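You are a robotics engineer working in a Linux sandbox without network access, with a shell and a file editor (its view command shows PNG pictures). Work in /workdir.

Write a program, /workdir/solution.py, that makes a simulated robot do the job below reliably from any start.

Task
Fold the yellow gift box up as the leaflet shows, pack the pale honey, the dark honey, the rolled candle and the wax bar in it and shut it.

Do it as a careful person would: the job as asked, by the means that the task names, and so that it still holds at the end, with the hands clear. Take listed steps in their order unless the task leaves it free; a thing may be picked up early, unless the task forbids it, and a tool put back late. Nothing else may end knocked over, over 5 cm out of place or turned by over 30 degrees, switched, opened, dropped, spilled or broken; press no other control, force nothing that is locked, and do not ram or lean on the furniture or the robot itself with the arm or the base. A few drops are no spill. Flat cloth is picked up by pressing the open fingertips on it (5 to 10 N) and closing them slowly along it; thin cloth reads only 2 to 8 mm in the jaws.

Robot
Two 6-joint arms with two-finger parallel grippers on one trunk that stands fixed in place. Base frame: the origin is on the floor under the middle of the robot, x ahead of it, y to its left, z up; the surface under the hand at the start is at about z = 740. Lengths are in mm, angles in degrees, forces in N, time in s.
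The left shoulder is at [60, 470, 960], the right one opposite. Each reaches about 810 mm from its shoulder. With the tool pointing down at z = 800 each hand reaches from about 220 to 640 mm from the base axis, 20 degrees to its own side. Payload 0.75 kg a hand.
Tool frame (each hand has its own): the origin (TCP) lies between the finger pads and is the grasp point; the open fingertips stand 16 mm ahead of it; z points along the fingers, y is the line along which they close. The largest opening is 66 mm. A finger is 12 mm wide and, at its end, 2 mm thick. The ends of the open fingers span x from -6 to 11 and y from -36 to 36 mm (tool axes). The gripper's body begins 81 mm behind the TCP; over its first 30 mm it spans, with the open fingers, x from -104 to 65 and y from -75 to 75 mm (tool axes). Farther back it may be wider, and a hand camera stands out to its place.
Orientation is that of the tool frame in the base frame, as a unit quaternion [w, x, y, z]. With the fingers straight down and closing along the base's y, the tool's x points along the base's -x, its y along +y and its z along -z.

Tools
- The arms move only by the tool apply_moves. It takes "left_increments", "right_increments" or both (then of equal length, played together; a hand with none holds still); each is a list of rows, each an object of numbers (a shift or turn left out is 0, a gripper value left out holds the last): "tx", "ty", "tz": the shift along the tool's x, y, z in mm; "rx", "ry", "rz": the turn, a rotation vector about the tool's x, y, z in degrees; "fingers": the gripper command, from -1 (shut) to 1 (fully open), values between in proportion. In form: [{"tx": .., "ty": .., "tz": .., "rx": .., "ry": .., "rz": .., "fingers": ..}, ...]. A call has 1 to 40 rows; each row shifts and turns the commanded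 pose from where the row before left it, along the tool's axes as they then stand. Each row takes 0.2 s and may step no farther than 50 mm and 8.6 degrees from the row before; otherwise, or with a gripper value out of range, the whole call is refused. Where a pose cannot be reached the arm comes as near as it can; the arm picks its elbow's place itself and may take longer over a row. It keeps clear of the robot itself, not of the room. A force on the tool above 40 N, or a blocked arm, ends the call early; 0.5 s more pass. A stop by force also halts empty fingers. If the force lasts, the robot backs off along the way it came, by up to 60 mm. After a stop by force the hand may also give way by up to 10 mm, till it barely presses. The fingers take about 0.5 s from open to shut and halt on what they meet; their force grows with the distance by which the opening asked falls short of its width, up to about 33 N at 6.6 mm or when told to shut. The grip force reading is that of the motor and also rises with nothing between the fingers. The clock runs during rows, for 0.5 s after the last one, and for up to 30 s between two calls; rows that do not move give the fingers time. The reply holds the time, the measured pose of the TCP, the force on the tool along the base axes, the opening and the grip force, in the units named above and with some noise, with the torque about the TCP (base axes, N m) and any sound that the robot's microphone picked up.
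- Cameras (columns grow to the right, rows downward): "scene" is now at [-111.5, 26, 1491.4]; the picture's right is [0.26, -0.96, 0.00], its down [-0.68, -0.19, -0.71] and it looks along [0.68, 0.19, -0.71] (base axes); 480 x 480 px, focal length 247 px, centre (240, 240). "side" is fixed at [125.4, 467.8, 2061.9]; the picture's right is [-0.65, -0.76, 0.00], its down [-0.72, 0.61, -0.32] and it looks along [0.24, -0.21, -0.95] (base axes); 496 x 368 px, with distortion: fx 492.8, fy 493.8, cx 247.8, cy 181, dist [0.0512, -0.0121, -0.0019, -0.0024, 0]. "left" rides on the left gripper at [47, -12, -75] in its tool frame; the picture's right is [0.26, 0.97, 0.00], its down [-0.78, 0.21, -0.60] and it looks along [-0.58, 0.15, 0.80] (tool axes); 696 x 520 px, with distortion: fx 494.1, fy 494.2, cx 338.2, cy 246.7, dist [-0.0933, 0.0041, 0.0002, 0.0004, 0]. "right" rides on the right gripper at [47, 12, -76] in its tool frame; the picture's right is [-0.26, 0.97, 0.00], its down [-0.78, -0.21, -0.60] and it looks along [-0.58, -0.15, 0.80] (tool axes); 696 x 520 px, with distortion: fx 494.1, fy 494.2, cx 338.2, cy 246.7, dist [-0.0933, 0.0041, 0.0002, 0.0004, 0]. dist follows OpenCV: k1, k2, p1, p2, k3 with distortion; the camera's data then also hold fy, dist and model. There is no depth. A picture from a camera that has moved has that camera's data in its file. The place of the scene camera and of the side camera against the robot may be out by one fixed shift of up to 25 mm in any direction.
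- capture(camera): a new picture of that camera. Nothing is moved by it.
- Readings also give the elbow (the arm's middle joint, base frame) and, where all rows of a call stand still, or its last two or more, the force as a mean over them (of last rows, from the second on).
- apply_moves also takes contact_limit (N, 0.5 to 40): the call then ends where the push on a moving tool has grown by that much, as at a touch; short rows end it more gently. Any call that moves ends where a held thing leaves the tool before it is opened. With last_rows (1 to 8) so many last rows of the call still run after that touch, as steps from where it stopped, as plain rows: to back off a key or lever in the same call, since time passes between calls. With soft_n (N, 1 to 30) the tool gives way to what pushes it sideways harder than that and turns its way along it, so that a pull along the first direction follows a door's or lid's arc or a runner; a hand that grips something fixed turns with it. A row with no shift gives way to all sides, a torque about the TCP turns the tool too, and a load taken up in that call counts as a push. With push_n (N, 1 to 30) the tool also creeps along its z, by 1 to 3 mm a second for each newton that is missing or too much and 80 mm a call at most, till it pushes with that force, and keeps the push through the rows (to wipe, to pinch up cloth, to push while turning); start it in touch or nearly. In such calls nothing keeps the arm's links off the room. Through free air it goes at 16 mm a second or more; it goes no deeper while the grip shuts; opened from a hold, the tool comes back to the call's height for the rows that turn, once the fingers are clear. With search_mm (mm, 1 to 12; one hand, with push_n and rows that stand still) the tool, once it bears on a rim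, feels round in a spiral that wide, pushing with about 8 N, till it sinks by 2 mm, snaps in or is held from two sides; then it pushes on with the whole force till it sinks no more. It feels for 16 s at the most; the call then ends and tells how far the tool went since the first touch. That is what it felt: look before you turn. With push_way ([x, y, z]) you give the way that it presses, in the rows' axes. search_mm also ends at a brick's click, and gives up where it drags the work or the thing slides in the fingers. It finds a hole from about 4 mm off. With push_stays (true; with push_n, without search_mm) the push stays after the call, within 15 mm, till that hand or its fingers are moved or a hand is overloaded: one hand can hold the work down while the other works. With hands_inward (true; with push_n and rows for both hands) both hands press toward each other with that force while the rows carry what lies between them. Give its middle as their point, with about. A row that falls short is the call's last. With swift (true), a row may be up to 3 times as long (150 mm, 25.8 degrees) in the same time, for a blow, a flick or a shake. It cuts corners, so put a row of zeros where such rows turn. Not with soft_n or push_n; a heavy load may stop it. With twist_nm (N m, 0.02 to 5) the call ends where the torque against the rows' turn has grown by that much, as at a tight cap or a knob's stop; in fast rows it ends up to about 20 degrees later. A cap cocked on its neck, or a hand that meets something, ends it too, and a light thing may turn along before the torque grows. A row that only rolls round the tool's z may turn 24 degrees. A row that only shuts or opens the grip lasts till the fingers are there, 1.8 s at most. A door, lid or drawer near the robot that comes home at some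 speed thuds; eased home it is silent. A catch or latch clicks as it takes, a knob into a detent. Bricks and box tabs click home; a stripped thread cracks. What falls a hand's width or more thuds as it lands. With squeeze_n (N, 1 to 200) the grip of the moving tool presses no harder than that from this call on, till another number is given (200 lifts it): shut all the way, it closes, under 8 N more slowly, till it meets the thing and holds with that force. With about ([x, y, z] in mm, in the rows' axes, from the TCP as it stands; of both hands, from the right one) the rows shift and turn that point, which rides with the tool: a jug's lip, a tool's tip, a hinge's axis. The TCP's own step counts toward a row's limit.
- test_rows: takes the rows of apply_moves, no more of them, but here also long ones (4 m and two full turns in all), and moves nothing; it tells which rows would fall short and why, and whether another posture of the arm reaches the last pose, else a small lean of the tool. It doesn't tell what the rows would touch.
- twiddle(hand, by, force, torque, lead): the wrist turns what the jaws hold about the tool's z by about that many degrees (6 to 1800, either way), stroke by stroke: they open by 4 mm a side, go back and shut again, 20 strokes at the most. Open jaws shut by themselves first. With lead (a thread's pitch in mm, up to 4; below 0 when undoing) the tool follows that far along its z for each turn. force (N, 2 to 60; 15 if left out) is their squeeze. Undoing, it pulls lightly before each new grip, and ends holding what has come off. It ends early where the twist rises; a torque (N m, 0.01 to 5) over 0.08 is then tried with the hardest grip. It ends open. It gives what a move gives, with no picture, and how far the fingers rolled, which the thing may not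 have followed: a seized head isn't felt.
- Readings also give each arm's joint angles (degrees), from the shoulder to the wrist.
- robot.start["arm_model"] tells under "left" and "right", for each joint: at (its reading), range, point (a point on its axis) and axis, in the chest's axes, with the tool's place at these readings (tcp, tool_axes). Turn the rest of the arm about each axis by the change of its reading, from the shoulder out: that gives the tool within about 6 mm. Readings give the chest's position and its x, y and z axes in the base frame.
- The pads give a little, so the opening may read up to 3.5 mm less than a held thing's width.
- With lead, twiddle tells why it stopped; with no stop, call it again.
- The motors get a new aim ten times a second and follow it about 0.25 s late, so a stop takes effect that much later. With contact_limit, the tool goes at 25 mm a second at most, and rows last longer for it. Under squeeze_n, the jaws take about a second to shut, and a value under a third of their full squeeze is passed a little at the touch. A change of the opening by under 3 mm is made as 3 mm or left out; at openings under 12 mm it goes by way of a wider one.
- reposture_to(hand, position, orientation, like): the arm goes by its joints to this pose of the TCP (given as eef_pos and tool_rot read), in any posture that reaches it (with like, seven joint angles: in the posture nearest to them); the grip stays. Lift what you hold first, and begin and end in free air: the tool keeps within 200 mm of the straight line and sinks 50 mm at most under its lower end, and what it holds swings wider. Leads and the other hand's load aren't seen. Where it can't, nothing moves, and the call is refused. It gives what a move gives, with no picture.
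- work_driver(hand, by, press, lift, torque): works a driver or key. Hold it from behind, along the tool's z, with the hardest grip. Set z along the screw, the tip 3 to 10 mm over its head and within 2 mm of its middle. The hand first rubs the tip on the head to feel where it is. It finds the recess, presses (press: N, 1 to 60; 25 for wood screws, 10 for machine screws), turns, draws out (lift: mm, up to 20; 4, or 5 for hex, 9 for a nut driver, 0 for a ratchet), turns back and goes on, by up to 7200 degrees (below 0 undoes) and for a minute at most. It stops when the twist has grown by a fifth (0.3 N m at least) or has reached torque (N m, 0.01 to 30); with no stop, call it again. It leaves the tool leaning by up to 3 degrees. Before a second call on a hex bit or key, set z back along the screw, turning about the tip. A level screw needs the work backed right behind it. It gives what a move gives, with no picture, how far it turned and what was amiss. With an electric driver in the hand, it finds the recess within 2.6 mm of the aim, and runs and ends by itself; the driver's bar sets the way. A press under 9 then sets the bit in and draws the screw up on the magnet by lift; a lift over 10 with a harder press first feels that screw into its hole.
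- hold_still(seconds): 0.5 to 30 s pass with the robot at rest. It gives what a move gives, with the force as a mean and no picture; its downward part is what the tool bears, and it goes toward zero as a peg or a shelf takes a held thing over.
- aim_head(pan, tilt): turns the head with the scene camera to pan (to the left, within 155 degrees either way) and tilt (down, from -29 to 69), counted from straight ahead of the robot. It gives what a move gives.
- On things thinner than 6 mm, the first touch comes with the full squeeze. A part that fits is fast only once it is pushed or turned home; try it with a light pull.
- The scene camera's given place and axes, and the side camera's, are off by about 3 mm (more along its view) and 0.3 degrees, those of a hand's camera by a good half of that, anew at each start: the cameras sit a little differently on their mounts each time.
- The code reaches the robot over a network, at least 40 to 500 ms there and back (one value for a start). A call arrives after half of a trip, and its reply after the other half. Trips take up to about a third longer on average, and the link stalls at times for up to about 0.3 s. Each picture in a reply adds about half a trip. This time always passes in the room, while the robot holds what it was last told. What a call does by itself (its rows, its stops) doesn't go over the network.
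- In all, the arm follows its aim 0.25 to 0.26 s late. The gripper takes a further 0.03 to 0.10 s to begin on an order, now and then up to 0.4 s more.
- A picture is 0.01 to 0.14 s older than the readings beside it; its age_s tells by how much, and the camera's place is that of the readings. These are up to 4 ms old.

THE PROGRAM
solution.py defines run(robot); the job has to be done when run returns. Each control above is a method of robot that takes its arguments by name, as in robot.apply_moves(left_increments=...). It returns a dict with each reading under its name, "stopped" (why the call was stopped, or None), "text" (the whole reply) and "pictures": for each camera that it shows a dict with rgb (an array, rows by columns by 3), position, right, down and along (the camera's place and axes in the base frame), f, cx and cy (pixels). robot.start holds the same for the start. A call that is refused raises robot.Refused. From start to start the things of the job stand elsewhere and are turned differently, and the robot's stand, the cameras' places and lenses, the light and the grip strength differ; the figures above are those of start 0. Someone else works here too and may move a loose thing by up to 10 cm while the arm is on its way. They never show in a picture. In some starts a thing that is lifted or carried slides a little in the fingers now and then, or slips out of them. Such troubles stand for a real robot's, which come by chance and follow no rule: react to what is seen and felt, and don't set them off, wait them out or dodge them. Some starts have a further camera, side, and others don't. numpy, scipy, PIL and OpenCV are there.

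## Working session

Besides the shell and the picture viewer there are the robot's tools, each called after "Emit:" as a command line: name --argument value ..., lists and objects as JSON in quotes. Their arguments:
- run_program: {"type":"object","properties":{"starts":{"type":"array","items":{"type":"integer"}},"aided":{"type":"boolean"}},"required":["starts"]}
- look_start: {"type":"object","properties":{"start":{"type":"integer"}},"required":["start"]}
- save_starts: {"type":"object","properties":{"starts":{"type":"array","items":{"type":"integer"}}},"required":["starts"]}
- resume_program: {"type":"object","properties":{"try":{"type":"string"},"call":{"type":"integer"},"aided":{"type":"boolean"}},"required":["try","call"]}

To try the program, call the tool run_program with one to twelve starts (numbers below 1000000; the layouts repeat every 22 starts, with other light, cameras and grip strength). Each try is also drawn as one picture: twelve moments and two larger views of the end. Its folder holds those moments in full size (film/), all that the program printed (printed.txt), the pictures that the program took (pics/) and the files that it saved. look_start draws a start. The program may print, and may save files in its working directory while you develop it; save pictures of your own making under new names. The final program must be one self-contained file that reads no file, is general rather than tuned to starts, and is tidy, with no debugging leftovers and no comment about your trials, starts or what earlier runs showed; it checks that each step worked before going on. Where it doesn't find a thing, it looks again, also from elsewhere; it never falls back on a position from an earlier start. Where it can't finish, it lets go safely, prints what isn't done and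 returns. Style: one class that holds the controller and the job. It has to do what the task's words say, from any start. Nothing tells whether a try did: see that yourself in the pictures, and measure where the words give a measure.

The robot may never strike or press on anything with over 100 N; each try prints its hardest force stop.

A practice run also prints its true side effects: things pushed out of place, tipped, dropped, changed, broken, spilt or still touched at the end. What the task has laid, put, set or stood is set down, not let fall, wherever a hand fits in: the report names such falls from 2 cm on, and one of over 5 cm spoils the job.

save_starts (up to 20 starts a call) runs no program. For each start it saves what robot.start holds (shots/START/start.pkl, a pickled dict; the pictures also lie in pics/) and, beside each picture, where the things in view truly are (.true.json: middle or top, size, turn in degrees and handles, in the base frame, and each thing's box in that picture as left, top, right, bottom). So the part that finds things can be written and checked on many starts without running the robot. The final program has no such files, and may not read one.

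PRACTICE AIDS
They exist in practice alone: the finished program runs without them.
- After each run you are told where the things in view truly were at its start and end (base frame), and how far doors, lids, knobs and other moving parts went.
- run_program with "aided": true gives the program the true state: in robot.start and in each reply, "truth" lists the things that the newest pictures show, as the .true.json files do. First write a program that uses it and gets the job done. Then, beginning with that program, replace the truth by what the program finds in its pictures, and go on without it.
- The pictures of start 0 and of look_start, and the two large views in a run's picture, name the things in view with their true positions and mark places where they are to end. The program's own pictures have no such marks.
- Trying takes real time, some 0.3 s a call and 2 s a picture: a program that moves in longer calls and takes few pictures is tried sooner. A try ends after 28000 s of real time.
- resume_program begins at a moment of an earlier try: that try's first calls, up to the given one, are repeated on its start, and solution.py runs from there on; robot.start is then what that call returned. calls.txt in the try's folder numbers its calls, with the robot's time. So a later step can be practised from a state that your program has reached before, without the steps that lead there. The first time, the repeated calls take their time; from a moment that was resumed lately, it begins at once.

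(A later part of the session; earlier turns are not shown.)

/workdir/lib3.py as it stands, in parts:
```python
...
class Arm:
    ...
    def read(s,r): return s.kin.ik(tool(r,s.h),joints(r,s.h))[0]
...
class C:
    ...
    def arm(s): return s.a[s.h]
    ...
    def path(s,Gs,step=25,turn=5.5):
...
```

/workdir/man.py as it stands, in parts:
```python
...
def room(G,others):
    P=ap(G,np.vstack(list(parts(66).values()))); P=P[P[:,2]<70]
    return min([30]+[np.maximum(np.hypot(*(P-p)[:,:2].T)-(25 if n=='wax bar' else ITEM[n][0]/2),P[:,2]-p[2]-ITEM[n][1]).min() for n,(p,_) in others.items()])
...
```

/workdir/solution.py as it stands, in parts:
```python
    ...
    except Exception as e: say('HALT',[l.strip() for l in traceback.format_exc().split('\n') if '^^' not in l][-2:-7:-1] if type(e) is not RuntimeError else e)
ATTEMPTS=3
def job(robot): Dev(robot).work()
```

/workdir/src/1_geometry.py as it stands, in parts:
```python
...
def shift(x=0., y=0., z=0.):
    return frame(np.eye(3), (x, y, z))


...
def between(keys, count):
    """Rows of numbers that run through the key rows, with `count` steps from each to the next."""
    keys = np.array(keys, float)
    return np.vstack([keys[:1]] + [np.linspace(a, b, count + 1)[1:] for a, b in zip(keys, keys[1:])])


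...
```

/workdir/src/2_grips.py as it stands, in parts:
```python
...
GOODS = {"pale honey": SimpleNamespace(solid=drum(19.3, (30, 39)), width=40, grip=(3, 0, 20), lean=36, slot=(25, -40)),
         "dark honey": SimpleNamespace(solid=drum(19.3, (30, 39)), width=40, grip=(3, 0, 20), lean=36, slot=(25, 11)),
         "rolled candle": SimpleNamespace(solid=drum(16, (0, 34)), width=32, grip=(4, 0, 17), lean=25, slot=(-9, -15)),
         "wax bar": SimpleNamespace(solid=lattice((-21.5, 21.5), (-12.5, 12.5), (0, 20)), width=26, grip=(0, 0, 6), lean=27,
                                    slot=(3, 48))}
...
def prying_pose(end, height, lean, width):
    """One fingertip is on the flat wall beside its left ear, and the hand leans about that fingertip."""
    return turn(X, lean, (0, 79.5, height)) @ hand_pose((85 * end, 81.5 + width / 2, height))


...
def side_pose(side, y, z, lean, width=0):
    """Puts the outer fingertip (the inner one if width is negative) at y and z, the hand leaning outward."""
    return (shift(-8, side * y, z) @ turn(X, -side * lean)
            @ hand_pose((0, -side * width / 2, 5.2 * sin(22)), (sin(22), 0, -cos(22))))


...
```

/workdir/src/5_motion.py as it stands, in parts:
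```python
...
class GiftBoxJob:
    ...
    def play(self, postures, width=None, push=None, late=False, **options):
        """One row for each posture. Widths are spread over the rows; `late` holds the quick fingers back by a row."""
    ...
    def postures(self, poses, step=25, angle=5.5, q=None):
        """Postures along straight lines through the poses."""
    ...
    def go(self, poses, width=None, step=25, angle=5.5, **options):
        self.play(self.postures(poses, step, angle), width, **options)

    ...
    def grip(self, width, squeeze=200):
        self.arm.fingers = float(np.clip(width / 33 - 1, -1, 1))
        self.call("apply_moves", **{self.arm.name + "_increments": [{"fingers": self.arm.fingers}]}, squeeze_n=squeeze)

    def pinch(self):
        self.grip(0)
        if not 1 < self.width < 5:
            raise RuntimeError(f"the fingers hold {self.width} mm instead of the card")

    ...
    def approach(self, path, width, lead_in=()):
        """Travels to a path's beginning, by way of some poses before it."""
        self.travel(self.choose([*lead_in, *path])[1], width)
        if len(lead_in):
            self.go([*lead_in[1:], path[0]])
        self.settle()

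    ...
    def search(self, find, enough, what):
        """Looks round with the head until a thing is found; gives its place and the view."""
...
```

```bash
cd /workdir && grep -n "def " man.py | head -80; head -c 6000 runs/096_start0/out.txt
```

```text
2:def run(robot):
5:def S(a): return np.sin(np.radians(a))
6:def Co(a): return np.cos(np.radians(a))
8:def need(c,k,lo,hi=999):
10:def plan(c,Gs,flips=(0,1),tag=''):
14:def column(c,q,top):
19:def travel(c,q,w=None,top=255):
27:def see(c,tag=''): c.snap('side',tag); c.rep(tag); c.rebox()
28:def steer(c,goal,F=18):
34:def script(c,P,K,**k):
37:def wallpose(n,th,e,dz=0,sg=52):
40:def wall(c,n,mid):
52:def earpose(sx,s,B,al,be,ph,w):
57:def dense(K,n=4): K=np.array(K,float); return np.array([np.interp(np.arange(0,len(K)-1+1e-6,1/n),range(len(K)),K[:,i]) for i in range(K.shape[1])]).T
58:def carry(c,goal,over=0,Y=-35):
64:def ear(c,n,B=(46,36),K=[(36,2,0,66),(33,16,15,28),(22,22,50,28),(2,18,60,66)],N=13):
75:def sidepose(s,Y,z,lam,w=0,X0=-8,sg=22):
78:def flap(ow,wt,t,d):
80:def rock(c,s,goal,roll=92):
87:def side(c,s,d=45):
94:def flow(c,P,K,**k):
99:def tuckin(c,s):
109:def click(c,s,N=15):
111:def pry(c,n,N=23,to=47,sq=6.5,back=8.5,l0=-2,H=3):
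116:    def do(K,w,N=N,H=H):
121:def seat(c,s,a=39):
128:def hold(n,p,psi,sg): return T(Rz(psi),p)@pose([ITEM[n][4],0,ITEM[n][2]],[S(sg),0,-Co(sg)])
129:def items(c):
131:def room(G,others):
134:def grasp(c,h,n,p,yaws,sgs,others):
142:def pick(c,n,G,q):
144:def put(c,n,G):
146:def pack(c,names=ITEM):
158:def wingpose(s,e,h=48,deep=11,lean=18,lid=0):
160:def wing(c,s,to=164,**k):
165:def anchor(c,lean=70,N=16):
175:def crease(c,to=100,b=-25):
179:def unanchor(c):
181:def vee(ph,ta,a=42,b=38,gap=0):
184:def shut(c,t0=52,ta=108):
best  32 1 [  11.   31.   92.    0.   55. -134.]
7 press [ 88. 116.   3.] e [ 2.1 -0.8 -0.2] F [10. -0. 14.] w 56.5 g 0 box [ 0. -0.  1.] 0 0 
15 steered [ 88. 116.  63.] e [ 1.5  0.2 -0.7] F [-2. -0. -6.] w 57.1 g 0 box [  0. -15.   2.] -1 0 
best  26 0 [  0.  15. 119.   0.  44.  30.]
lbe 0 w61.4 g8 F[-3.  4. 15.] A142,0.0 B81,2.6 | 58 w55.6 g5 F[ 2.  9. 20.] A118,43.6 B80,3.3 | 26 w62.8 g0 F[ 5. -2. 14.] A141,19.5 B80,2.8 |
36 lbe [ 85. 115.  80.] e [ 0.5  1.7 -1.3] F [ 7. -5. -3.] w 65.9 g 0 box [ 1. -1.  2.] 0 0 lbe=26
best  19 0 [-24.  40.  96.  35.  87. 155.]
52 grip [ 98. 111.  25.] e [ 0.6 -1.9  3.2] F [-3. -1.  2.] w 2.0 g 33 box [-0. -7.  2.] 0 0 lbe=46
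56 held [ 25. 119.  29.] e [4.4 0.2 5.8] F [4. 3. 5.] w 2.9 g 33 box [-4. -7.  4.] -2 2 lbe=-21 low=2 lfe=2 bw=145
57 back [ 55. 122.  43.] e [ 0.1  0.1 -0.4] F [-8. -4.  4.] w 1.8 g 33 box [-10.  -3.  15.] -7 6 lbe=6 lwt=3 bw=92
60 off [ 54. 169.  80.] e [ 0.  -0.4 -2.6] F [-8. -6.  2.] w 29.9 g 0 box [-9. -3.  1.] -7 0 lbe=4 lwt=1 low=0 bw=84
best  25 0 [-10.   8. 130.   0.  40. -25.]
77 STOP stopped in row 2 (left hand): the force on the tool passed its limit at 45 N (the readings are from after the 
lfe 2 w60.5 g7 F[-3.  2. 29.] A142,-0.3 B81,2.0 | 50 w49.1 g8 F[-0.  7. 20.] A117,39.6 B84,3.7 | 24 w62.6 g0 F[-0. -1.  9.] A125,50.1 B83,3.5 |
79 lfe [-85. 114.  80.] e [-5.6 -5.4 -9.6] F [ 1. -0. -6.] w 65.5 g 0 box [-1. -8.  1.] 1 0 lfe=24 bw=82
best  14 1 [ -49.   23.  136.   63.   60. -100.]
92 grip [-98. 111.  25.] e [ 0.  -3.2  1.9] F [0. 2. 1.] w 2.2 g 33 box [ 2. -7.  2.] 1 0 lfe=44 bw=79
95 held [-25. 119.  29.] e [-0.4 -0.5  3.7] F [-8. -4.  9.] w 3.8 g 33 box [ 2. -8.  3.] -2 1 lfe=-20 fw=145
96 back [-55. 122.  43.] e [ 0.6  0.2 -1. ] F [ 5.  6. -5.] w 1.8 g 34 box [ 8. -3.  7.] 4 3 lfe=4 low=2 fw=90
99 off [-54. 169.  80.] e [-1.5 -0.1 -1.8] F [-5. -7.  3.] w 29.9 g 0 box [ 8. -3.  1.] 4 0 low=0 fw=85
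best  25 0 [ 22.  -0. 133.  -1.  41. -78.]
115 carried [-58. -35.  22.] e [ 1.9 -1.  -1.2] F [-7.  0.  3.] w 1.8 g 33 box [2. 0. 2.] 0 0 rfe=-7 rbe=-8
119 carry [-65. -35. 101.] e [ 1.9 -0.8 -1.8] F [ 1.  1. -6.] w 29.9 g 0 box [2. 0. 1.] 0 0 
best rfe 26 1 [ 57.  33.  97. -26.  76. -34.]
135 press [ -47. -129.    6.] e [ 2.1 -1.8 -0.4] F [ 3. -1.  8.] w 65.9 g 0 box [ 1. -0.  1.] 0 0 
144 top [ -31. -107.    9.] e [-0.   0.1  0. ] F [ 3. -1. 11.] w 65.0 g 0 box [ 0. -3.  1.] -1 0 rfe=148 fw=72
147 rfe [ -20. -122.  106.] e [ 2.7 -1.  -0.4] F [-0.  0. -4.] w 23.9 g 0 box [ 2. -3.  2.] -1 0 rfe=85
best lfe 28 0 [-32.  31. 102.  28.  73.  38.]
163 press [-47. 129.   6.] e [ 0.2 -0.2 -0.1] F [-2. -2. 11.] w 65.5 g 0 box [1. 0. 1.] 0 0 
172 top [-31. 105.   9.] e [ 0.1 -0.1 -0. ] F [ 3.  1. 15.] w 64.8 g 0 box [-0.  3.  1.] 0 0 lfe=148 bw=77
175 lfe [-19. 118. 107.] e [ 2.5 -1.1 -0.4] F [ 1.  0. -4.] w 23.9 g 0 box [2. 4. 1.] 0 0 lfe=85
best rbe 6 1 [ 50.  54.  62. 148. -99. -37.]
191 press [  45. -126.    8.] e [-1.  -2.2 -0.7] F [ 6. -2. 11.] w 65.5 g 0 box [0. 0. 1.] 0 0 
200 top [  29. -102.   16.] e [ 0.   0.1 -0.1] F [-2.  0. 16.] w 65.0 g 0 box [ 1. -1.  1.] 0 0 rbe=130 bw=69
203 rbe [  20. -119.  110.] e [ 1.2 -0.8  0.4] F [ 0. -0. -5.] w 24.7 g 0 box [3. 4. 1.] 0 0 rbe=74
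best lbe 10 0 [ -27.   51.   68. -147.  -95.   40.]
219 press [ 45. 126.   8.] e [ 0.3  1.4 -0.4] F [2. 0. 7.] w 66.1 g 0 box [-0. -0.  1.] 0 0 
228 top [ 29. 101.  16.] e [ 0.1  0.  -0.1] F [-2.  1. 15.] w 65.2 g 0 box [0. 1. 1.] 0 0 lbe=134
231 lbe [ 21. 116. 110.] e [ 1.   2.3 -0.6] F [ 0.  0. -5.] w 24.7 g 0 box [ 2. -4.  2.] 0 0 lbe=77
best  30 0 [ -13.   10.  125.   29.   55. -131.]
247 carried [-56.  20.  22.] e [-0.9  1.  -0.9] F [ 7.  1. -6.] w 1.8 g 33 box [-0.  1.  2.] 0 0 fw=90
250 roll [ -99. -117.  106.] e [-1.3  0.1 -0.1] F [-3.  7.  4.] w 1.8 g 33 box [-41. -86. 109.] -88 87 fw=80 rfe=89 bw=71 row=86
251 back [-57.  20.  21.] e [-1.  -0.3 -0.1] F [-6. -4.  7.] w 2.0 g 33 box [-1. -1.  2.] 0 0 fw=90 rfe=86 row=44
254 rock [-60.  54.  94.] e [ 0.3  0.5 -0.3] F [ 1. -1. -6.] w 29.9 g 0 box [ 0. -1.  1.] 0 0 fw=85
best  33 0 [ 39.  12. 123. -27.  58. 137.]
270 carried [-56. -20.  22.] e [ 1.1 -0.1 -0.9] F [-6.  3.  2.] w 1.8 g 33 box [2. 0. 2.] 0 0 fw=90
273 roll [-99. 117. 106.] e [-1.1  1.4 -0.1] F [-3. -6.  5.] w 1.8 g 33 box [-39.  91. 109.] 88 88 fw=82 lfe=89 bw=73 low=88
274 back [-57. -20.  21.] e [1.4 0.1 1.3] F [-6.  3.  6.] w 1.8 g 33 box [2. 1. 3.] 0 1 fw=90 lfe=86 low=44
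277 rock [-60. -54.  94.] e [ 2.  -0.5  0.9] F [ 0.  1. -6.] w 29.9 g 0 box [3. 2. 1.] 0 0 fw=85
best  20 0 [ -11.   11.  123. -151.  -35.  126.]
292 ear [40. 97. 52.] e [0.8 0.7 1.5] F [-5. -1.  0.] w 1.8 g 33 box [2. 0. 2.] 0 0 
293 down [23. 90. 43.] e [ 1.7 -0.1  3. ] F [4. 1. 7.] w 1.8 g 33 box [ 6. -3.  2.] 3 0 lbe=87 low=37 bw=91
297 seat [-11.  92.  93.] e [-0.6  0.7 -1.8] F [ 6.  3. -4.] w 29.9 g 0 box [ 7. -2.  1.] 4 0 lbe=78 bw=84
best side 6 0 [-47.  33. 100.  48.  81. -64.]
311 grip [ -8. 186.  72.] e [0.8 0.1 0.2] F [ 1. -0.  0.] w 1.8 g 33 box [ 0. -0.  2.] 0 0 
312 1 [ -8. 120. 114.] e [0.2 0.3 0.7] F [ 7.  2. -3.] w 1.8 g 32 box [-0. -2.  2.] 0 0 liw=8 lwt=8 low=69 lbe=84 bw=79
313 5 [ -8.  78. 112.] e [ 1.8 -0.3  1. ] F [-5.  1.  2.] w 1.8 g 33 box [0. 2. 2.] 0 0 liw=15 lwt=17 low=85 lfe=89 lbe=88
314 9 [-8. 51. 94.] e [-0.1  0.1  1. ] F [-3.  4.  3.] w 1.8 g 33 box [-2.  3.  2.] 0 0 liw=20 lwt=38 low=90 lbe=91
316 open [-8. 38. 67.] e [ 0.1 -0.2  2.4] F [ 5. -3. -3.] w 24.7 g 1 box [-1.  3.  1.] 0 0 lwt=60 lbe=94
317 (48, 68, 15, 0) [-8. 49. 70.] e [1.9 0.2 0.7] F [-5. -3.  3.] w 0.0 g 26 box [0. 1. 1.] 0 0 liw=16 lwt=77 low=86 lbe=88
318 (48, 67, 12, -64) [-8. 80. 62.] e [0.3 0.3 0.3] F [-6. -2.  3.] w 64.1 g 0 box [ 1. -2.  1.] 0 0 lwt=81 low=82
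319 (44, 65, 10, -45) [-8. 66. 63.] e [-0.4  1.2  1.8] F [ 7.  3. -2.] w 44.8 g 0 box [ 0. -9.  1.] 0 0 lwt=79 low=86 lbe=90
320 (38, 54, 4, -43) [-8. 60. 54.] e [1.  2.  2.2] F [2. 3. 6.] w 44.8 g 0 box [  2. -11.   1.] 0 0 lwt=75 liw=32 low=90 lfe=91 lbe=98 bw=81
321 (36, 44, 0, -39) [-8. 56.
```

```bash
cd /workdir && sed -n 75,126p man.py; sed -n 128,200p man.py | cut -c1-260
```

```text
def sidepose(s,Y,z,lam,w=0,X0=-8,sg=22):
    """(Y,z): the tip of the outer finger (w>0) or of the inner one (w<0); lam: lean outward"""
    return T(Rx(-s*lam),[X0,s*Y,z])@pose([0,-s*w/2,5.2*S(sg)],[S(sg),0,-Co(sg)])
def flap(ow,wt,t,d):
    u=lambda a:np.array([Co(a),S(a)]); return np.array([93.3,1.4])+63*u(ow)+6.9*u(ow+wt)+d*u(t)
def rock(c,s,goal,roll=92):
    a=88; O=sh(-9*(88-c.A.get('fw',80))/17); H=lambda th:panel('fw',dict(fw=th))@pose([-56.5-20,-20*s,1.4],[Co(25),s*S(25),0],[0,0,-s]); D=inv(c.box)@goal
    R=lambda r:about([-58.2,0,0],[0,-1,0],np.interp(r,[40,90],[0,22]))@about([0,93.3*s,1.4],[-s,0,0],r)@H(90); rs=np.linspace(0,roll,13)
    path=[lerp(I4,D,t)@H(a+(90-a)*t) for t in np.linspace(0,1,5)]; X,q=plan(c,[O@H(a)@sh(z=-80)]+path+[D@R(r) for r in rs],(0,))
    travel(c,q,40); c.settle(O@H(a)); c.go([lerp(O,I4,t)@H(a) for t in(.3,.6,1,1,1)],[40,10,0],squeeze_n=200); c.go([sh(z=1)@P for P in path],step=12,turn=3); c.box=goal; c.rep('carried')
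    c.go([R(r) for r in rs],turn=4); c.wait(2); c.snap('scene'); c.rep('roll'); c.go([R(r) for r in rs[::-1]],turn=6); c.rep('back')
    c.go([H(88)]*3,30); c.go(H(88)@sh(z=-80)); see(c,'rock')
def side(c,s,d=45):
    k='l' if s>0 else 'r'; P=lambda *a:sidepose(s,*a); ow=c.A.get(k+'ow',0) if not c.dry else 42; t0=ow+c.A.get(k+'wt',0)+c.A.get(k+'iw',0)
    path=[P(*flap(o,w,t,d),90-t) for o,w,t in dense([(ow,c.A.get(k+'wt',0),t0),(70,8,86),(83,21,117),(88,44,149)],4)]
    X,q=plan(c,[path[0]@sh(z=-60)]+path+[P(60,60,l) for l in range(-60,25,10)]+[P(90,20,0)],(0,),'side')
    travel(c,q,32); c.settle(path[0]); c.go([path[0]]*3,0,squeeze_n=200); c.rep('grip')
    for i in range(1,13,4): c.go(path[i:i+4],turn=4); c.rep(i)
    c.snap('scene')
def flow(c,P,K,**k):
    qs=[]; ws=[]; q0=c.arm.q
    for u in dense(K,5)[1:]:
        p=c.path([P(*u)],25,6); qs+=p; ws+=[abs(u[-1])]*len(p); c.arm.q=p[-1]
    c.arm.q=q0; c.play(qs,[ws[0]]+ws,late=True,**k); c.rep(K[-1])
def tuckin(c,s):
    P=lambda *a:sidepose(s,*a); K=[(53,90,-59,3),(52,87,-57,6),(51,83,-53,14),(49,79,-48,20),(48,74,-43,24)]
    c.go([P(*k) for k in K],[0,0,0,14,20,24]); c.rep('open')
    flow(c,P,[K[-1],(48,69,-20,26),(48,68,15,26),(48,68,15,0)]); flow(c,P,[(48,68,15,0),(48,68,-28,0),(48,68,-28,-64),(48,67,12,-64)])
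    script(c,P,[(48,67,12,-64),(44,65,10,-45),(38,54,4,-43),(36,44,0,-39)]); c.box=c.box@sh(y=-20*s)
    script(c,P,[(56,44,0,-39),(68,33,0,-27),(66,18,0,-29),(74,18,2,-22),(80,20,6,-15),(85,21,6,-9),(88,21,0,-4),(90,20,0,0)],squeeze_n=200)
    for l in(11,16,21):
        c.go(P(90-l*.3,18,-l),turn=2); c.rep(l)
        if 'click' in c.last['text']: break
    script(c,P,[(90-l*.3,18,-l,0),(70,24,0,-40),(70,90,0,-40)]); see(c,'tucked')
def click(c,s,N=15):
    P=lambda z:sidepose(s,88,z,0); c.settle(P(76),0); c.go(P(67),step=2); c.press([0,0,-N]); c.snap('side'); c.rep('press'); c.go([P(72),P(100)]); see(c,'click')
def pry(c,n,N=23,to=47,sq=6.5,back=8.5,l0=-2,H=3):
    """one fingertip pins the wall, the other bites the ear's edge and lifts it"""
    sx=1 if n[1]=='b' else -1; s=1 if n[0]=='l' else -1; w=52.7+back; w1=back+52.7*Co(c.A.get(n,0))
    P=lambda z,l,u:about([0,s*(88-back),z],[s,0,0],l)@pose([85*sx,s*(90-back+u/2),z])
    X,q=plan(c,[P(70,0,66)]+[P(2,l,61) for l in range(0,to,5)],(0,)); travel(c,q,66,110 if c.A.get('bw',0)<20 else 200); c.settle(P(8,l0,66)); c.go(P(2.8,l0,66),step=2); c.press([0,0,-N]); tr=[]
    def do(K,w,N=N,H=H):
        c.go([P(2.5,l,u) for l,u in K],w,F=[0,-s*H,-N],squeeze_n=sq); f=c.box[:3,:3].T@c.last['left_force']; G=c.now(); u=c.width(); A,B=ap(G,[[0,s*u/2,0],[0,-s*u/2,0]])
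        tr.append(f"{c.truth().get(n,{}).get('now',0):.0f} w{u} g{c.last['left_grasp_force']:.0f} F{f.round()} A{s*A[1]:.0f},{A[2]:.1f} B{s*B[1]:.0f},{B[2]:.1f} |")
    do([(l0,u) for u in np.interp(range(1,7),[0,3],[66,w1])],46,N,2); do([(l,w1-l*l/400) for l in np.r_[0,np.linspace(2,to,13)]],46,N+3); do([(l,w+3-l*l/300) for l in np.linspace(to,16,8)],64,N-8,0)
    c.go([P(2.6,14,65),P(5,14,66),P(12,14,66),P(30,12,66),P(80,0,66)],66,squeeze_n=200); say(n,*tr); see(c,n)
def seat(c,s,a=39):
    """takes the back ear and turns the back wall upright with it"""
    n='lbe' if s>0 else 'rbe'; H=lambda th,e:panel(n,{'bw':th,n:e})@pose([56.5+44,s*121,1.4],[-Co(a),-s*S(a),0],[0,0,-s]); th,e=(c.A['bw'],c.A[n]) if not c.dry else (72,78)
    X,q=plan(c,[H(th,e)@sh(z=-50),H(th,e),H(92,90)],(0,)); travel(c,q,34); c.settle(H(th,e)); c.go([H(th,e)]*3,0,squeeze_n=200); c.rep('ear')
    c.go([H(92,90),sh(z=-1)@H(93,90)],step=5,turn=3); c.rep('down'); c.go(H(89,88)); c.go([c.aim()]*2,30); c.go(c.aim()@sh(z=-60)); see(c,'seat')
TABLE=sh(z=740)
def hold(n,p,psi,sg): return T(Rz(psi),p)@pose([ITEM[n][4],0,ITEM[n][2]],[S(sg),0,-Co(sg)])
def items(c):
    t=c.truth(); return {n:(np.array(t[n]['centre'])-[0,0,740+ITEM[n][1]/2],t[n]['yaw']) for n in ITEM if n in t}
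def room(G,others):
    P=ap(G,np.vstack(list(parts(66).values()))); P=P[P[:,2]<70]
    return min([30]+[np.maximum(np.hypot(*(P-p)[:,:2].T)-(25 if n=='wax bar' else ITEM[n][0]/2),P[:,2]-p[2]-ITEM[n][1]).min() for n,(p,_) in others.items()])
def grasp(c,h,n,p,yaws,sgs,others):
    a=c.a[h]; az=np.degrees(np.arctan2(p[1]-a.kin.o[1],p[0]-60)); out=[(-99,None,None,0)]
    for psi in (az+np.arange(-45,46,15) if yaws is None else yaws):
        for sg in sgs:
            G=hold(n,p,psi,sg); qs=[a.kin.ik(TABLE@sh(z=z)@G@inv(TIP),np.zeros(6),(1,))[0] for z in(0,80)]
            m=min(min(q[2]-22,(q-a.kin.rng[:,0]).min(),(a.kin.rng[:,1]-q).min(),q[4]-5) for q in qs)
            if m>0: out.append((min(m,2*room(G,others),25)-.1*sg-.02*abs((psi-az+180)%360-180),G,qs[0]-a.off,sg))
    return max(out,key=lambda o:o[0])
def pick(c,n,G,q):
    travel(c,q,66,130); c.settle(G); c.grip(0,squeeze_n=15); c.rep('pick'); c.go(sh(z=70)@G)
def put(c,n,G):
    c.settle(sh(z=6)@G); c.go(G,step=3); c.rep('put'); c.grip(c.width()+8); c.go(sh(z=80)@G)
def pack(c,names=ITEM):
    box=c.box
    for n in names:
        c.box=TABLE; c.snap('side'); c.snap('scene'); c.it.update(items(c)); p,yaw=c.it.pop(n); wax=n=='wax bar'; sg=ITEM[n][5]
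        m,G,q,_=grasp(c,'L',n,p,[yaw,yaw+180] if wax else None,[sg],c.it); say('best',n,m)
        if m<0:
            c.h='R'; home=c.arm.q; m,G,q,s1=grasp(c,'R',n,p,yaw+np.arange(4)*90 if wax else None,range(10,46,5),c.it); pick(c,n,G,q)
            p=np.array([380,60,0.]); H=hold(n,p,55,s1); c.go(sh(z=78)@H); put(c,n,H); c.swing(home); c.h='L'
            c.snap('side'); p,yaw=(p,-40) if c.dry else items(c)[n]; m,G,q,_=grasp(c,'L',n,p,[yaw,yaw+180] if wax else None,[sg],c.it); say('best',n,m)
        pick(c,n,G,q); c.box=box; H=hold(n,[*ITEM[n][3],2.8],0,sg); out=sh(-20,-200-H[1,3],75)@H
        c.swing(c.arm.solve(box@out,c.arm.q)[0]); c.go([sh(-10,0,75)@H,sh(z=45)@H]); put(c,n,H); c.snap('left'); c.go([sh(-20,0,80)@H,out]); see(c,n); box=c.box
        say({k:ap(inv(box)@TABLE,v[0]).round() for k,v in items(c).items() if k not in c.it})
def wingpose(s,e,h=48,deep=11,lean=18,lid=0):
    n='llw' if s>0 else 'rlw'; return panel(n,{'bw':89.3,'lid':lid,n:e})@pose([223.6-.355*h-deep,s*(82+h),1.4],[-Co(lean),-s*S(lean),0],[0,0,-s])
def wing(c,s,to=164,**k):
    H=lambda e:wingpose(s,e,**k); X,q=plan(c,[sh(z=90)@H(0)]+[H(e) for e in range(0,to+1,10)],(0,),'wing')
    travel(c,q,30); c.settle(H(0)); c.grip(0,squeeze_n=200); c.snap('scene'); c.rep('grip'); E=[0,to]
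    for a,b in zip(E,E[1:]): c.go([H(e) for e in np.linspace(a,b,int((b-a)/5)+1)[1:]]); c.rep(b)
    c.wait(3); c.go([H(e) for e in np.linspace(to,92,12)]); c.rep('back'); c.grip(20); c.go(sh(z=100)@H(92)); c.snap('scene'); c.rep(); c.rebox()
def anchor(c,lean=70,N=16):
    c.play(column(c,c.arm.q,255)); c.h='R'; p=np.array([-5,-79,68.]); u=ap(inv(c.box),c.arm.kin.o)-p; u[2]=0; u=unit(u)
    G=pose(p,-u*S(lean)-[0,0,Co(lean)],[0,0,1])
    if G[0,0]>0: G=G@FLIP
    X,q=plan(c,[G,sh(z=60)@G],(0,),f'anchor {lean}'); c.grip(0,squeeze_n=200); c.jump(sh(z=50)@G@sh(z=-90),q); c.settle([sh(z=5)@G@sh(z=-70),sh(z=8)@G]); c.rep('over'); c.go(G,step=2); c.rep('down')
    for k in range(5):
        c.press([0,0,-N-6*k]); c.rep('anchor')
        if c.last['right_force'][2]>14: break
    c.h='L'; see(c)
    if c.a['R'].loose: raise Halt('anchor')
def crease(c,to=100,b=-25):
    H=lambda t:panel('tuck',dict(bw=89.3,tuck=t))@pose([229.2+44,0,1.4],[-Co(b),-S(b),0],[0,0,1]); ts=np.linspace(0,to,21)
    X,q=plan(c,[sh(z=40)@H(0)]+[H(t) for t in ts]+[H(55)@sh(z=-40)],tag='crease'); travel(c,q,30); c.settle(H(0)@X); c.grip(0,squeeze_n=200)
    c.go([H(t)@X for t in ts]); c.snap('scene'); c.rep('crease'); c.wait(3); c.go([H(t)@X for t in np.linspace(to,58,8)]); c.grip(20); c.go(H(58)@X@sh(z=-40)); c.snap('scene'); c.rep()
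def unanchor(c):
    c.h='R'; G=c.now(); c.arm.bias*=0; c.go([G,sh(z=10)@G,sh(z=10)@G@sh(z=-70),sh(z=60)@G@sh(z=-120)]); c.h='L'; see(c)
def vee(ph,ta,a=42,b=38,gap=0):
    A=dict(bw=89.3,lid=ph,tuck=ta); p=ap(panel('lid',A),[229.2-a,0,-gap]); q=ap(panel('tuck',A),[229.2+b,0,0]); j=unit(p-q); w=min(66,np.linalg.norm(p-q))
    return pose(q+j*w/2,[j[2],0,-j[0]],j),w
def shut(c,t0=52,ta=108):
    K=[(0,t0-12,5,38,30,0),(0,t0,10,38,30,0),(12,70,25,38,15,0),(16,90,38,38,4,0),(18,ta,42,38,0,0),(35,ta,42,38,-1,4),(55,ta,42,38,-1,9),(66,ta,42,38,-1,12)]
    P=lambda k:(sh(k[5])@vee(*k[:5])[0],vee(*k[:5])[1]); X,q=plan(c,[P(k)[0] for k in dense(K)],tag='shut'); travel(c,q,P(K[0])[1]); c.settle(P(K[0])[0]@X)
    for a,b in zip(K,K[1:]):
        ps=[P(k) for k in dense([a,b],7)]; c.go([p[0]@X for p in ps[1:]],[p[1] for p in ps],late=True); c.rep(b[:2])
        if b[0]==66: c.snap('scene')
        if b[0]==55: need(c,'lid',40)
    c.box=c.box@sh(12); G,w=vee(66,ta); l0=np.degrees(np.arctan2(G[0,2],-G[2,2]))
    Q=lambda ph,l,w:T(Ry(-l),ap(panel('lid',dict(bw=89.3,lid=ph)),[229.2-42,0,0]))@pose([-w/2,0,0],jaw=[1,0,0])@X
    script(c,Q,[(66,l0,w),(70,l0-8,66),(82,-2,66),(89,-8,66)]); c.press([0,0,-10]); c.snap('scene'); c.rep('press'); c.go(sh(z=100)@c.aim()); c.snap('scene'); c.snap('left'); c.wait(10); see(c)
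```

```bash
cd /workdir && awk '{if($1 ~ /^[0-9]+$/) n=$1; if(n>=321) print}' runs/096_start0/out.txt | sed 's/  */ /g; s/\[ /[/g' | cut -c1-150
```

```text
321 (36, 44, 0, -39) [-8. 56. 46.] e [0.9 1.8 1.4] F [1. 3. 8.] w 39.4 g 1 box [2. -17. 1.] 0 0 liw=52 lbe=96
322 (68, 33, 0, -27) [-8. 82. 35.] e [-1.6 0.5 -0.3] F [-1. 0. 7.] w 25.9 g 1 box [0. -0. 1.] 0 0 liw=81 lwt=73 lfe=89 lbe=91
323 (66, 18, 0, -29) [-8. 80. 20.] e [1.2 -0.4 -0.1] F [1. 1. 2.] w 27.5 g 2 box [2. -1. 2.] -1 0 liw=88 lbe=89
324 (74, 18, 2, -22) [-8. 85. 20.] e [-0.2 -0.4 -0.6] F [-5. -2. 4.] w 21.4 g 1 box [-1. 1. 1.] -1 0 liw=94
325 (80, 20, 6, -15) [-8. 88. 21.] e [1.1 -0. 0.5] F [-3. -1. 1.] w 14.0 g 1 box [2. 0. 2.] 0 0 liw=106 lwt=68
326 (85, 21, 6, -9) [-8. 90. 22.] e [-2.9 1.4 -0.4] F [2. -1. 0.] w 9.5 g 5 box [0. 1. 4.] 0 2 liw=112
327 (88, 21, 0, -4) [-8. 90. 23.] e [-1.5 -0.1 0.4] F [6. 1. 0.] w 8.3 g 25 box [-1. 1. 3.] 0 1 
328 (90, 20, 0, 0) [-8. 90. 22.] e [0. -0.1 0.3] F [-7. -0. 3.] w 8.3 g 25 box [1. -0. 2.] 0 1 
329 11 [-8. 86. 20.] e [1.4 1.9 2.5] F [-7. 4. 11.] w 11.2 g 33 box [3. -3. 3.] 0 1 liw=104 lwt=76 bw=83
330 16 [-8. 85. 20.] e [3.6 1.8 3.9] F [-6. 6. 12.] w 14.9 g 33 box [4. -6. 4.] 0 1 liw=102 lwt=78
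331 text: ['heard: click, click']
331 21 [-8. 83. 20.] e [4. 1.8 5.6] F [-8. 6. 15.] w 18.4 g 33 box [5. -9. 5.] 0 2 lwt=80
332 (70, 24, 0, -40) [-8. 90. 26.] e [0.9 -0.2 1.2] F [2. -1. -2.] w 41.0 g 0 box [1. -4. 1.] 0 0 lwt=78 fw=87 bw=86
333 (70, 90, 0, -40) [-8. 90. 92.] e [1.5 0.1 0.4] F [0. 1. -6.] w 41.0 g 0 box [1. -4. 1.] 0 0 
334 tucked [-8. 90. 92.] e [1.5 0.1 0.4] F [0. 1. -6.] w 41.0 g 0 box [1. -4. 1.] 0 0 
best side 12 0 [65. 41. 79. -42. 89. 62.]
349 grip [-8. -177. 83.] e [0.1 -1. 2.7] F [3. -5. 0.] w 1.8 g 33 box [1. 1. 2.] 0 0 rbe=83
350 1 [-8. -120. 114.] e [-0.2 -0.3 2.1] F [6. -6. -1.] w 1.8 g 33 box [0. 6. 2.] 0 0 riw=10 rwt=10 row=66 rbe=86
351 5 [-8. -78. 112.] e [-0. 0.6 2.1] F [1. -1. 4.] w 1.8 g 33 box [1. 7. 2.] 0 0 riw=21 rwt=20 rfe=88 row=76 rbe=88
352 9 [-8. -51. 94.] e [0.1 0.9 1.5] F [-4. -1. 4.] w 1.8 g 33 box [1. 6. 1.] 0 0 riw=24 rwt=44 row=81
354 open [-8. -38. 67.] e [-0.2 0.2 2.6] F [6. 2. -3.] w 24.5 g 0 box [1. 5. 1.] 0 0 riw=22 rwt=65
355 (48, 68, 15, 0) [-8. -49. 70.] e [-0.3 -1. 0.5] F [-4. 3. 3.] w 0.0 g 25 box [1. 7. 1.] 0 0 riw=17 rwt=84 row=77 bw=88
357 (48, 67, 12, -64) [-8. -80. 62.] e [-1.2 -1.3 -0.5] F [-5. 4. 3.] w 64.4 g 0 box [1. 10. 1.] 0 0 rwt=88 row=74
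358 (44, 65, 10, -45) [-8. -66. 63.] e [-1.8 -1.6 0.3] F [5. -4. -3.] w 45.4 g 0 box [1. 12. 1.] 0 0 rwt=84 row=82
359 (38, 54, 4, -43) [-8. -60. 54.] e [-0.6 -0.9 2.8] F [5. -5. -2.] w 42.5 g 1 box [2. 13. 1.] 0 0 rwt=89 row=90 rfe=90 rbe=90
360 (36, 44, 0, -39) [-8. -56. 46.] e [-1. -3.2 0.4] F [-0. -1. 5.] w 39.6 g 1 box [1. 16. 1.] 0 0 rwt=99 riw=24
361 (68, 33, 0, -27) [-8. -82. 35.] e [0.8 -3.6 0.7] F [-4. 1. 5.] w 25.7 g 1 box [2. -3. 1.] 0 0 riw=52
362 (66, 18, 0, -29) [-8. -81. 20.] e [-0.8 -1.6 0.5] F [-0. -4. 6.] w 27.2 g 2 box [-0. -1. 1.] 0 0 riw=60
363 (74, 18, 2, -22) [-8. -85. 20.] e [1.6 -1. 0.5] F [-2. -1. 4.] w 20.2 g 2 box [2. -1. 1.] 1 0 riw=84 rwt=83
364 (80, 20, 6, -15) [-8. -88. 21.] e [-0.8 -2.1 -0.6] F [-3. 0. 2.] w 16.6 g 8 box [0. -3. 3.] 1 0 riw=95 rwt=76
365 (85, 21, 6, -9) [-8. -90. 22.] e [-1. -1.4 -0.3] F [1. -1. -6.] w 12.6 g 18 box [1. -3. 3.] 0 0 riw=104 rwt=71
366 (88, 21, 0, -4) [-8. -90. 23.] e [-1. -0.6 -1. ] F [5. -4. -5.] w 8.5 g 23 box [-0. 0. 3.] 0 1 rwt=77
367 (90, 20, 0, 0) [-8. -90. 22.] e [0.1 -1.3 -0.7] F [-2. 1. 3.] w 8.5 g 25 box [2. -1. 2.] 0 1 
368 text: ['heard: click, click']
368 11 [-8. -86. 20.] e [0.6 -1.4 4.3] F [0. -3. 5.] w 10.4 g 32 box [3. 2. 4.] 0 2 riw=97 rwt=83
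369 (70, 24, 0, -40) [-8. -90. 26.] e [-0.7 -0.9 -0.9] F [-4. 3. 2.] w 40.7 g 0 box [2. 2. 1.] 0 0 riw=95 fw=89
370 (70, 90, 0, -40) [-8. -90. 92.] e [-1.8 -1.4 1. ] F [1. 1. -6.] w 40.7 g 0 box [2. 2. 1.] 0 0 
371 tucked [-8. -90. 92.] e [-1.8 -1.4 1. ] F [1. 1. -6.] w 40.7 g 0 box [2. 2. 1.] 0 0 
best 32 0 [15. 5. 126. -0. 46. -79.]
387 carried [-57. -0. 22.] e [0.2 0.4 -0.7] F [-5. 5. 2.] w 1.8 g 33 box [1. -0. 2.] -1 0 
391 carry [-58. 0. 101.] e [-0.3 -1.4 -1.9] F [1. 0. -5.] w 29.9 g 0 box [1. -0. 1.] -1 0 
best pale honey -99
406 pick [481. -146. 28.] e [0.6 0.2 -0.1] F [5. 4. 1.] w 36.9 g 12 box [416. 380. 1.] 19 0 
412 put [382. 62. 20.] e [-0.4 0. -1.9] F [5. 10. 11.] w 36.9 g 12 box [416. 380. 1.] 19 0 
best pale honey 20.5
423 pick [380. 56. 20.] e [0.8 -0.8 1.1] F [-6. 4. 3.] w 38.2 g 13 box [416. 380. 1.] 19 0 
430 put [28. -43. 23.] e [-0.1 -1.7 0.9] F [-3. 5. 3.] w 38.2 g 13 box [-1. -5. 1.] 0 0 
435 pale honey [8. -200. 98.] e [-0.3 -0.2 1.6] F [-4. 7. 2.] w 46.3 g 0 box [-4. -9. 1.] 2 0 
{'pale honey': array([26., -40., 2.])}
best dark honey 9.92312018335175
452 pick [415. -106. 28.] e [-0.8 -2.7 3.1] F [1. -0. 2.] w 38.3 g 12 box [415. 370. 1.] 22 0 
459 put [28. 9. 23.] e [1.6 -0.1 2.6] F [-6. 6. 12.] w 38.3 g 13 box [0. -0. 1.] 0 0 
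464 dark honey [8. -200. 98.] e [0.6 0.7 0.9] F [-2. 8. 1.] w 46.4 g 0 box [0. -0. 1.] 0 0 
{'dark honey': array([27., 9., 2.])}
best rolled candle -99
479 pick [539. -62. 25.] e [-0. 1.5 0.5] F [10. 8. -0.] w 30.8 g 13 box [415. 370. 1.] 22 0 
484 put [382. 63. 17.] e [-0.6 -1. -0.8] F [-5. -10. 6.] w 30.6 g 16 box [415. 370. 1.] 22 0 
best rolled candle 21.6
495 pick [377. 53. 17.] e [1.9 -0.8 0.8] F [-3. 2. 5.] w 30.8 g 13 box [415. 370. 1.] 22 0 
502 put [-5. -17. 20.] e [1.2 -1.6 1.5] F [-5. 3. 7.] w 30.8 g 13 box [0. 0. 1.] 0 0 
507 rolled candle [-25. -200. 95.] e [-2.1 1. -1. ] F [-3. 8. 1.] w 38.9 g 0 box [0. 0. 1.] 0 0 
{'rolled candle': array([-8., -18., 3.])}
best wax bar -99
523 pick [469. -20. 14.] e [-1.3 -0.4 -1.7] F [1. -0. -0.] w 25.2 g 16 box [415. 370. 1.] 22 0 
529 put [380. 60. 6.] e [0. -0.9 -2.5] F [-4. -6. 4.] w 25.0 g 16 box [415. 370. 1.] 22 0 
best wax bar 18.482486189737777
538 pick [380. 59. 6.] e [-0.2 -0.4 0.6] F [6. -6. 0.] w 25.4 g 13 box [415. 370. 1.] 22 0 
544 put [3. 46. 9.] e [1.5 -0. 0.7] F [-5. 5. 10.] w 25.4 g 12 box [0. 0. 1.] 0 0 
549 wax bar [-17. -200. 84.] e [1.5 1.4 0.5] F [-3. 9. 1.] w 33.3 g 0 box [-2. 4. 1.] 0 0 
{'wax bar': array([4., 43., 3.])}
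best 31 0 [23. 6. 125. -1. 47. -44.]
565 carried [-57. 0. 22.] e [0.1 0.7 -0.3] F [6. 0. -5.] w 1.8 g 33 box [-0. 3. 2.] 1 0 bw=90
569 carry [-58. 0. 101.] e [1.6 -0.1 0.8] F [1. 1. -6.] w 29.9 g 0 box [0. 2. 1.] 1 0 
best anchor 70 10 0 [69. 60. 67. -3. -17. 90.]
583 over [-5. -79. 76.] e [-1. 0.6 -0.6] F [-1. 7. -6.] w 0.0 g 24 box [-0. -0. 1.] 0 0 
584 down [-5. -79. 68.] e [1.1 2. 0.6] F [0. -11. 5.] w 0.0 g 25 box [-0. -0. 1.] 0 0 
585 anchor [-5. -79. 68.] e [1.2 1.5 -1.1] F [-0. 7. 11.] w 0.0 g 25 box [-0. -0. 1.] 0 0 
586 anchor [-5. -79. 68.] e [1.3 1.3 -1.3] F [-0. 13. 16.] w 0.0 g 24 box [-0. -0. 2.] 0 0 rwt=86 riw=93
587 [-105. -33. 331.] e [1.3 -0. 1.8] F [-4. 1. -5.] w 65.9 g 0 box [-0. -0. 2.] 0 0 
best wing 32 0 [55. 25. 71. -15. 92. 122.]
595 grip [58. -130. 140.] e [0.5 -0.4 -1.2] F [10. -6. 1.] w 1.8 g 33 box [-0. -0. 1.] 0 0 
596 164 [45. -36. 141.] e [0.9 -2.4 0.2] F [-7. -3. 0.] w 2.5 g 33 box [-1. -1. 1.] 0 0 rlw=160 lid=-5 tuck=-31
598 back [10. -80. 141.] e [4. 5.5 4.7] F [-8. 9. 9.] w 2.0 g 34 box [-15. -2. 2.] 10 0 rlw=99 lid=-2 tuck=0
601 [10. -80. 241.] e [-0.9 -0.3 -0.6] F [2. 0. -4.] w 20.0 g 0 box [-15. -2. 1.] 10 0 rlw=93
602 wing [11. -81. 241.] e [-0.9 -0.1 -0.6] F [2. 0. -4.] w 20.0 g 0 box [0. 0. 1.] 0 0 
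best wing 37 0 [2. 8. 95. 18. 80. -105.]
616 grip [58. 130. 140.] e [-0.3 -0.3 -2.5] F [2. 2. 5.] w 1.8 g 33 box [0. 0. 1.] 0 0 
617 164 [45. 36. 141.] e [0.5 1.1 -0.8] F [-7. 4. 0.] w 2.5 g 33 box [-1. -0. 2.] 0 0 llw=159 lid=-4 tuck=-34
619 back [10. 80. 141.] e [-0.2 0.8 -0.9] F [5. -1. -1.] w 1.8 g 33 box [-1. 1. 1.] 0 0 llw=92 lid=-1 tuck=1
622 [10. 80. 241.] e [1.8 -1.2 -2.3] F [2. 0. -5.] w 19.8 g 0 box [-1. 1. 1.] 0 0 
best crease 11 0 [16. 6. 96. 25. 78. 89.]
631 crease [15. 0. 167.] e [-1.1 0.7 -0.4] F [-1. 4. 8.] w 2.0 g 34 box [0. -1. 1.] 0 0 tuck=99 lid=1
636 [-9. 17. 217.] e [-0.6 0.5 -0.5] F [7. -2. -1.] w 19.8 g 0 box [0. -1. 1.] 0 0 tuck=57 lid=-1
638 [-9. 17. 217.] e [-1. 0.7 -0.7] F [7. -2. -2.] w 19.8 g 0 box [0. -1. 1.] 0 0 
639 crease [-9. 17. 217.] e [-1. 0.7 -0.7] F [7. -2. -2.] w 19.8 g 0 box [0. -0. 1.] 0 0 
best shut 18 0 [27. 33. 70. 7. 105. -76.]
652 (0, 57) [57. 0. 181.] e [0.3 0.3 -0.3] F [12. -2. 0.] w 65.9 g 0 box [0. -0. 1.] 0 0 
653 (12, 70) [28. 0. 165.] e [-0.2 -0.3 1. ] F [11. -2. 1.] w 65.9 g 0 box [0. -0. 1.] 0 0 tuck=68 lid=10
654 (16, 90) [17. 0. 148.] e [-0.4 -0.3 0.7] F [1. 0. 6.] w 60.1 g 1 box [0. -0. 1.] 0 0 tuck=88 lid=14
655 (18, 108) [16. 0. 139.] e [0.1 -0. 3.4] F [8. -2. 3.] w 49.3 g 0 box [0. -0. 1.] 0 0 tuck=106
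656 (35, 108) [-1. 0. 123.] e [1.2 -0.2 3.5] F [7. -1. 4.] w 48.8 g 1 box [0. -0. 1.] 0 0 tuck=113 lid=27
657 (55, 108) [-12. -0. 98.] e [1.1 -1.1 2.2] F [5. -3. 2.] w 49.0 g 2 box [0. -0. 1.] 0 0 tuck=122 lid=46
658 (66, 108) [-14. -0. 83.] e [0.7 -1.8 1.1] F [-1. -1. 9.] w 49.1 g 2 box [1. -1. 1.] 0 0 tuck=125 lid=58
660 (70, np.float64(17.543567453382348), 66) [-37. 0. 80.] e [2.5 -0.9 1.3] F [-4. 2. 2.] w 66.1 g 0 box [-12. -1. 1.] 0 0 tuck=105 lid=60
661 (82, -2, 66) [-42. -0. 77.] e [1.9 -1.1 1.5] F [-6. 2. 4.] w 66.1 g 0 box [-12. -1. 1.] 0 0 lid=76 tuck=101
662 (89, -8, 66) [-43. 0. 72.] e [1.6 -1. 1. ] F [-7. 0. 6.] w 65.9 g 0 box [-12. -1. 1.] 0 0 lid=86 tuck=94
664 press [-43. 0. 72.] e [1.5 -1. 0.9] F [1. -1. 7.] w 65.9 g 0 box [-12. -1. 1.] 0 0 
669 [-43. 0. 172.] e [-0.1 0.2 -0.5] F [1. 0. -5.] w 66.1 g 0 box [-13. -1. 1.] 0 0 
670 shut [-31. 1. 172.] e [-0.1 0.2 -0.5] F [1. 0. -5.] w 66.1 g 0 box [-0. 0. 1.] 0 0 
```

```bash
cd /workdir && cat > ed.py <<'EOF'
def rep(f,a,b):
    import glob
    f=glob.glob(f'/workdir/src/{f}*')[0]; s=open(f).read(); assert s.count(a)==1,(s.count(a),a[:60]); open(f,'w').write(s.replace(a,b))
EOF
python3 - <<'EOF'
from ed import rep
rep(1,"from contextlib import","import re\nfrom contextlib import")
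rep(5,'''        """Runs a control with the present arm. After a stop the arm's command is no longer known exactly."""''',
'''        """Runs a control with the present arm. Any stop is trouble, unless card has only slid between the fingers."""''')
rep(5,'''            raise RuntimeError(self.reply["stopped"] or "a pose was out of reach")
''','''            reason = self.reply["stopped"] or "a pose was out of reach"
            if "held thing" not in reason or self.width < 1 or arm.took_at is not None:
                raise RuntimeError(reason)
''')
rep(5,'''        rows = []
        previous =''','''        rows, origins = [], []
        previous =''')
rep(5,"        for q, opening in zip(postures, fingers):","        for number, (q, opening) in enumerate(zip(postures, fingers)):")
rep(5,'''                arm.command = command
''','''                origins.append(number)
                arm.command = command
''')
rep(5,'''rows[first:first + 40]}, **options)
''','''rows[first:first + 40]}, **options)
            if self.reply["stopped"]:
                row = re.search(r"row (\\d+)", self.reply["stopped"])
                rest = origins[:first + (int(row[1]) if row else 40)][-1]
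                return self.play(postures[rest:], 33 * (1 + np.r_[0, fingers[rest:]]), push, **options)
''')
rep(6,'''        self.go([prying_pose(end, 2.5, lean, span - lean ** 2 / 400) for lean in (47, 43, 39, 35, 31)], push=-10 * Z)
        self.go([prying_pose(end, 2.5, *key) for key in between([(28, 61), (16, 65)], 3)], (60, 65), push=-8 * Z, late=True)
        self.go([prying_pose(end, height, lean, 66) for height, lean in ((5, 14), (12, 14), (30, 12), (60, 0))], 66,
                squeeze_n=200)
''','''        self.go([prying_pose(end, 3, 46, span - 5)] * 2)
        self.go([prying_pose(end, *key) for key in ((4, 45, 60), (7, 42, 66), (10, 36, 66), (14, 30, 66))], (56, 66, 66),
                angle=7, late=True, squeeze_n=200)
        self.go([prying_pose(end, 30, 15, 66), prying_pose(end, 60, 0, 66)])
''')
rep(6,'''        self.approach(path + [side_pose(side, 60, 60, lean) for lean in range(-60, 25, 10)] + [side_pose(side, 90, 20, 0)], 32)
''','''        rest = [side_pose(side, 60, 60, lean) for lean in range(-60, 25, 10)] + [side_pose(side, 90, 20, 0)]
        self.approach(path + rest, 32, [path[0] @ shift(z=-25)])
''')
rep(6,'''        self.pinch()
        self.go(path[1:], step=5, angle=3)''','''        self.pinch()
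        self.changes = {"back": 84}
        self.go(path[1:], step=5, angle=3)''')
rep(6,"self.grip(max(30, self.width))","self.grip(66 if len(self.room.goods) == len(GOODS) else max(30, self.width))")
EOF
grep -h "held thing" runs/09[89]*/calls.txt runs/09[89]*/printed.txt | sort | uniq -c | head -5 | cut -c1-300; sed -i 's/ATTEMPTS=3/ATTEMPTS=2/' full.txt; ./mk < dryjob.txt; python3 dry.py "[0]"; ./mk < full.txt; nproc
```

```text
0 ok 473 1104 DRY 355,290,4 m30| 395,290,-16 420,325,-22 m29| 440,325,-12 m30| 430,335,-20 m27| 420,270,10 m30| Rp Rr Rw 390,275,-40 m17| (-9, 28, [175, -1, 823]) 
; 2
```

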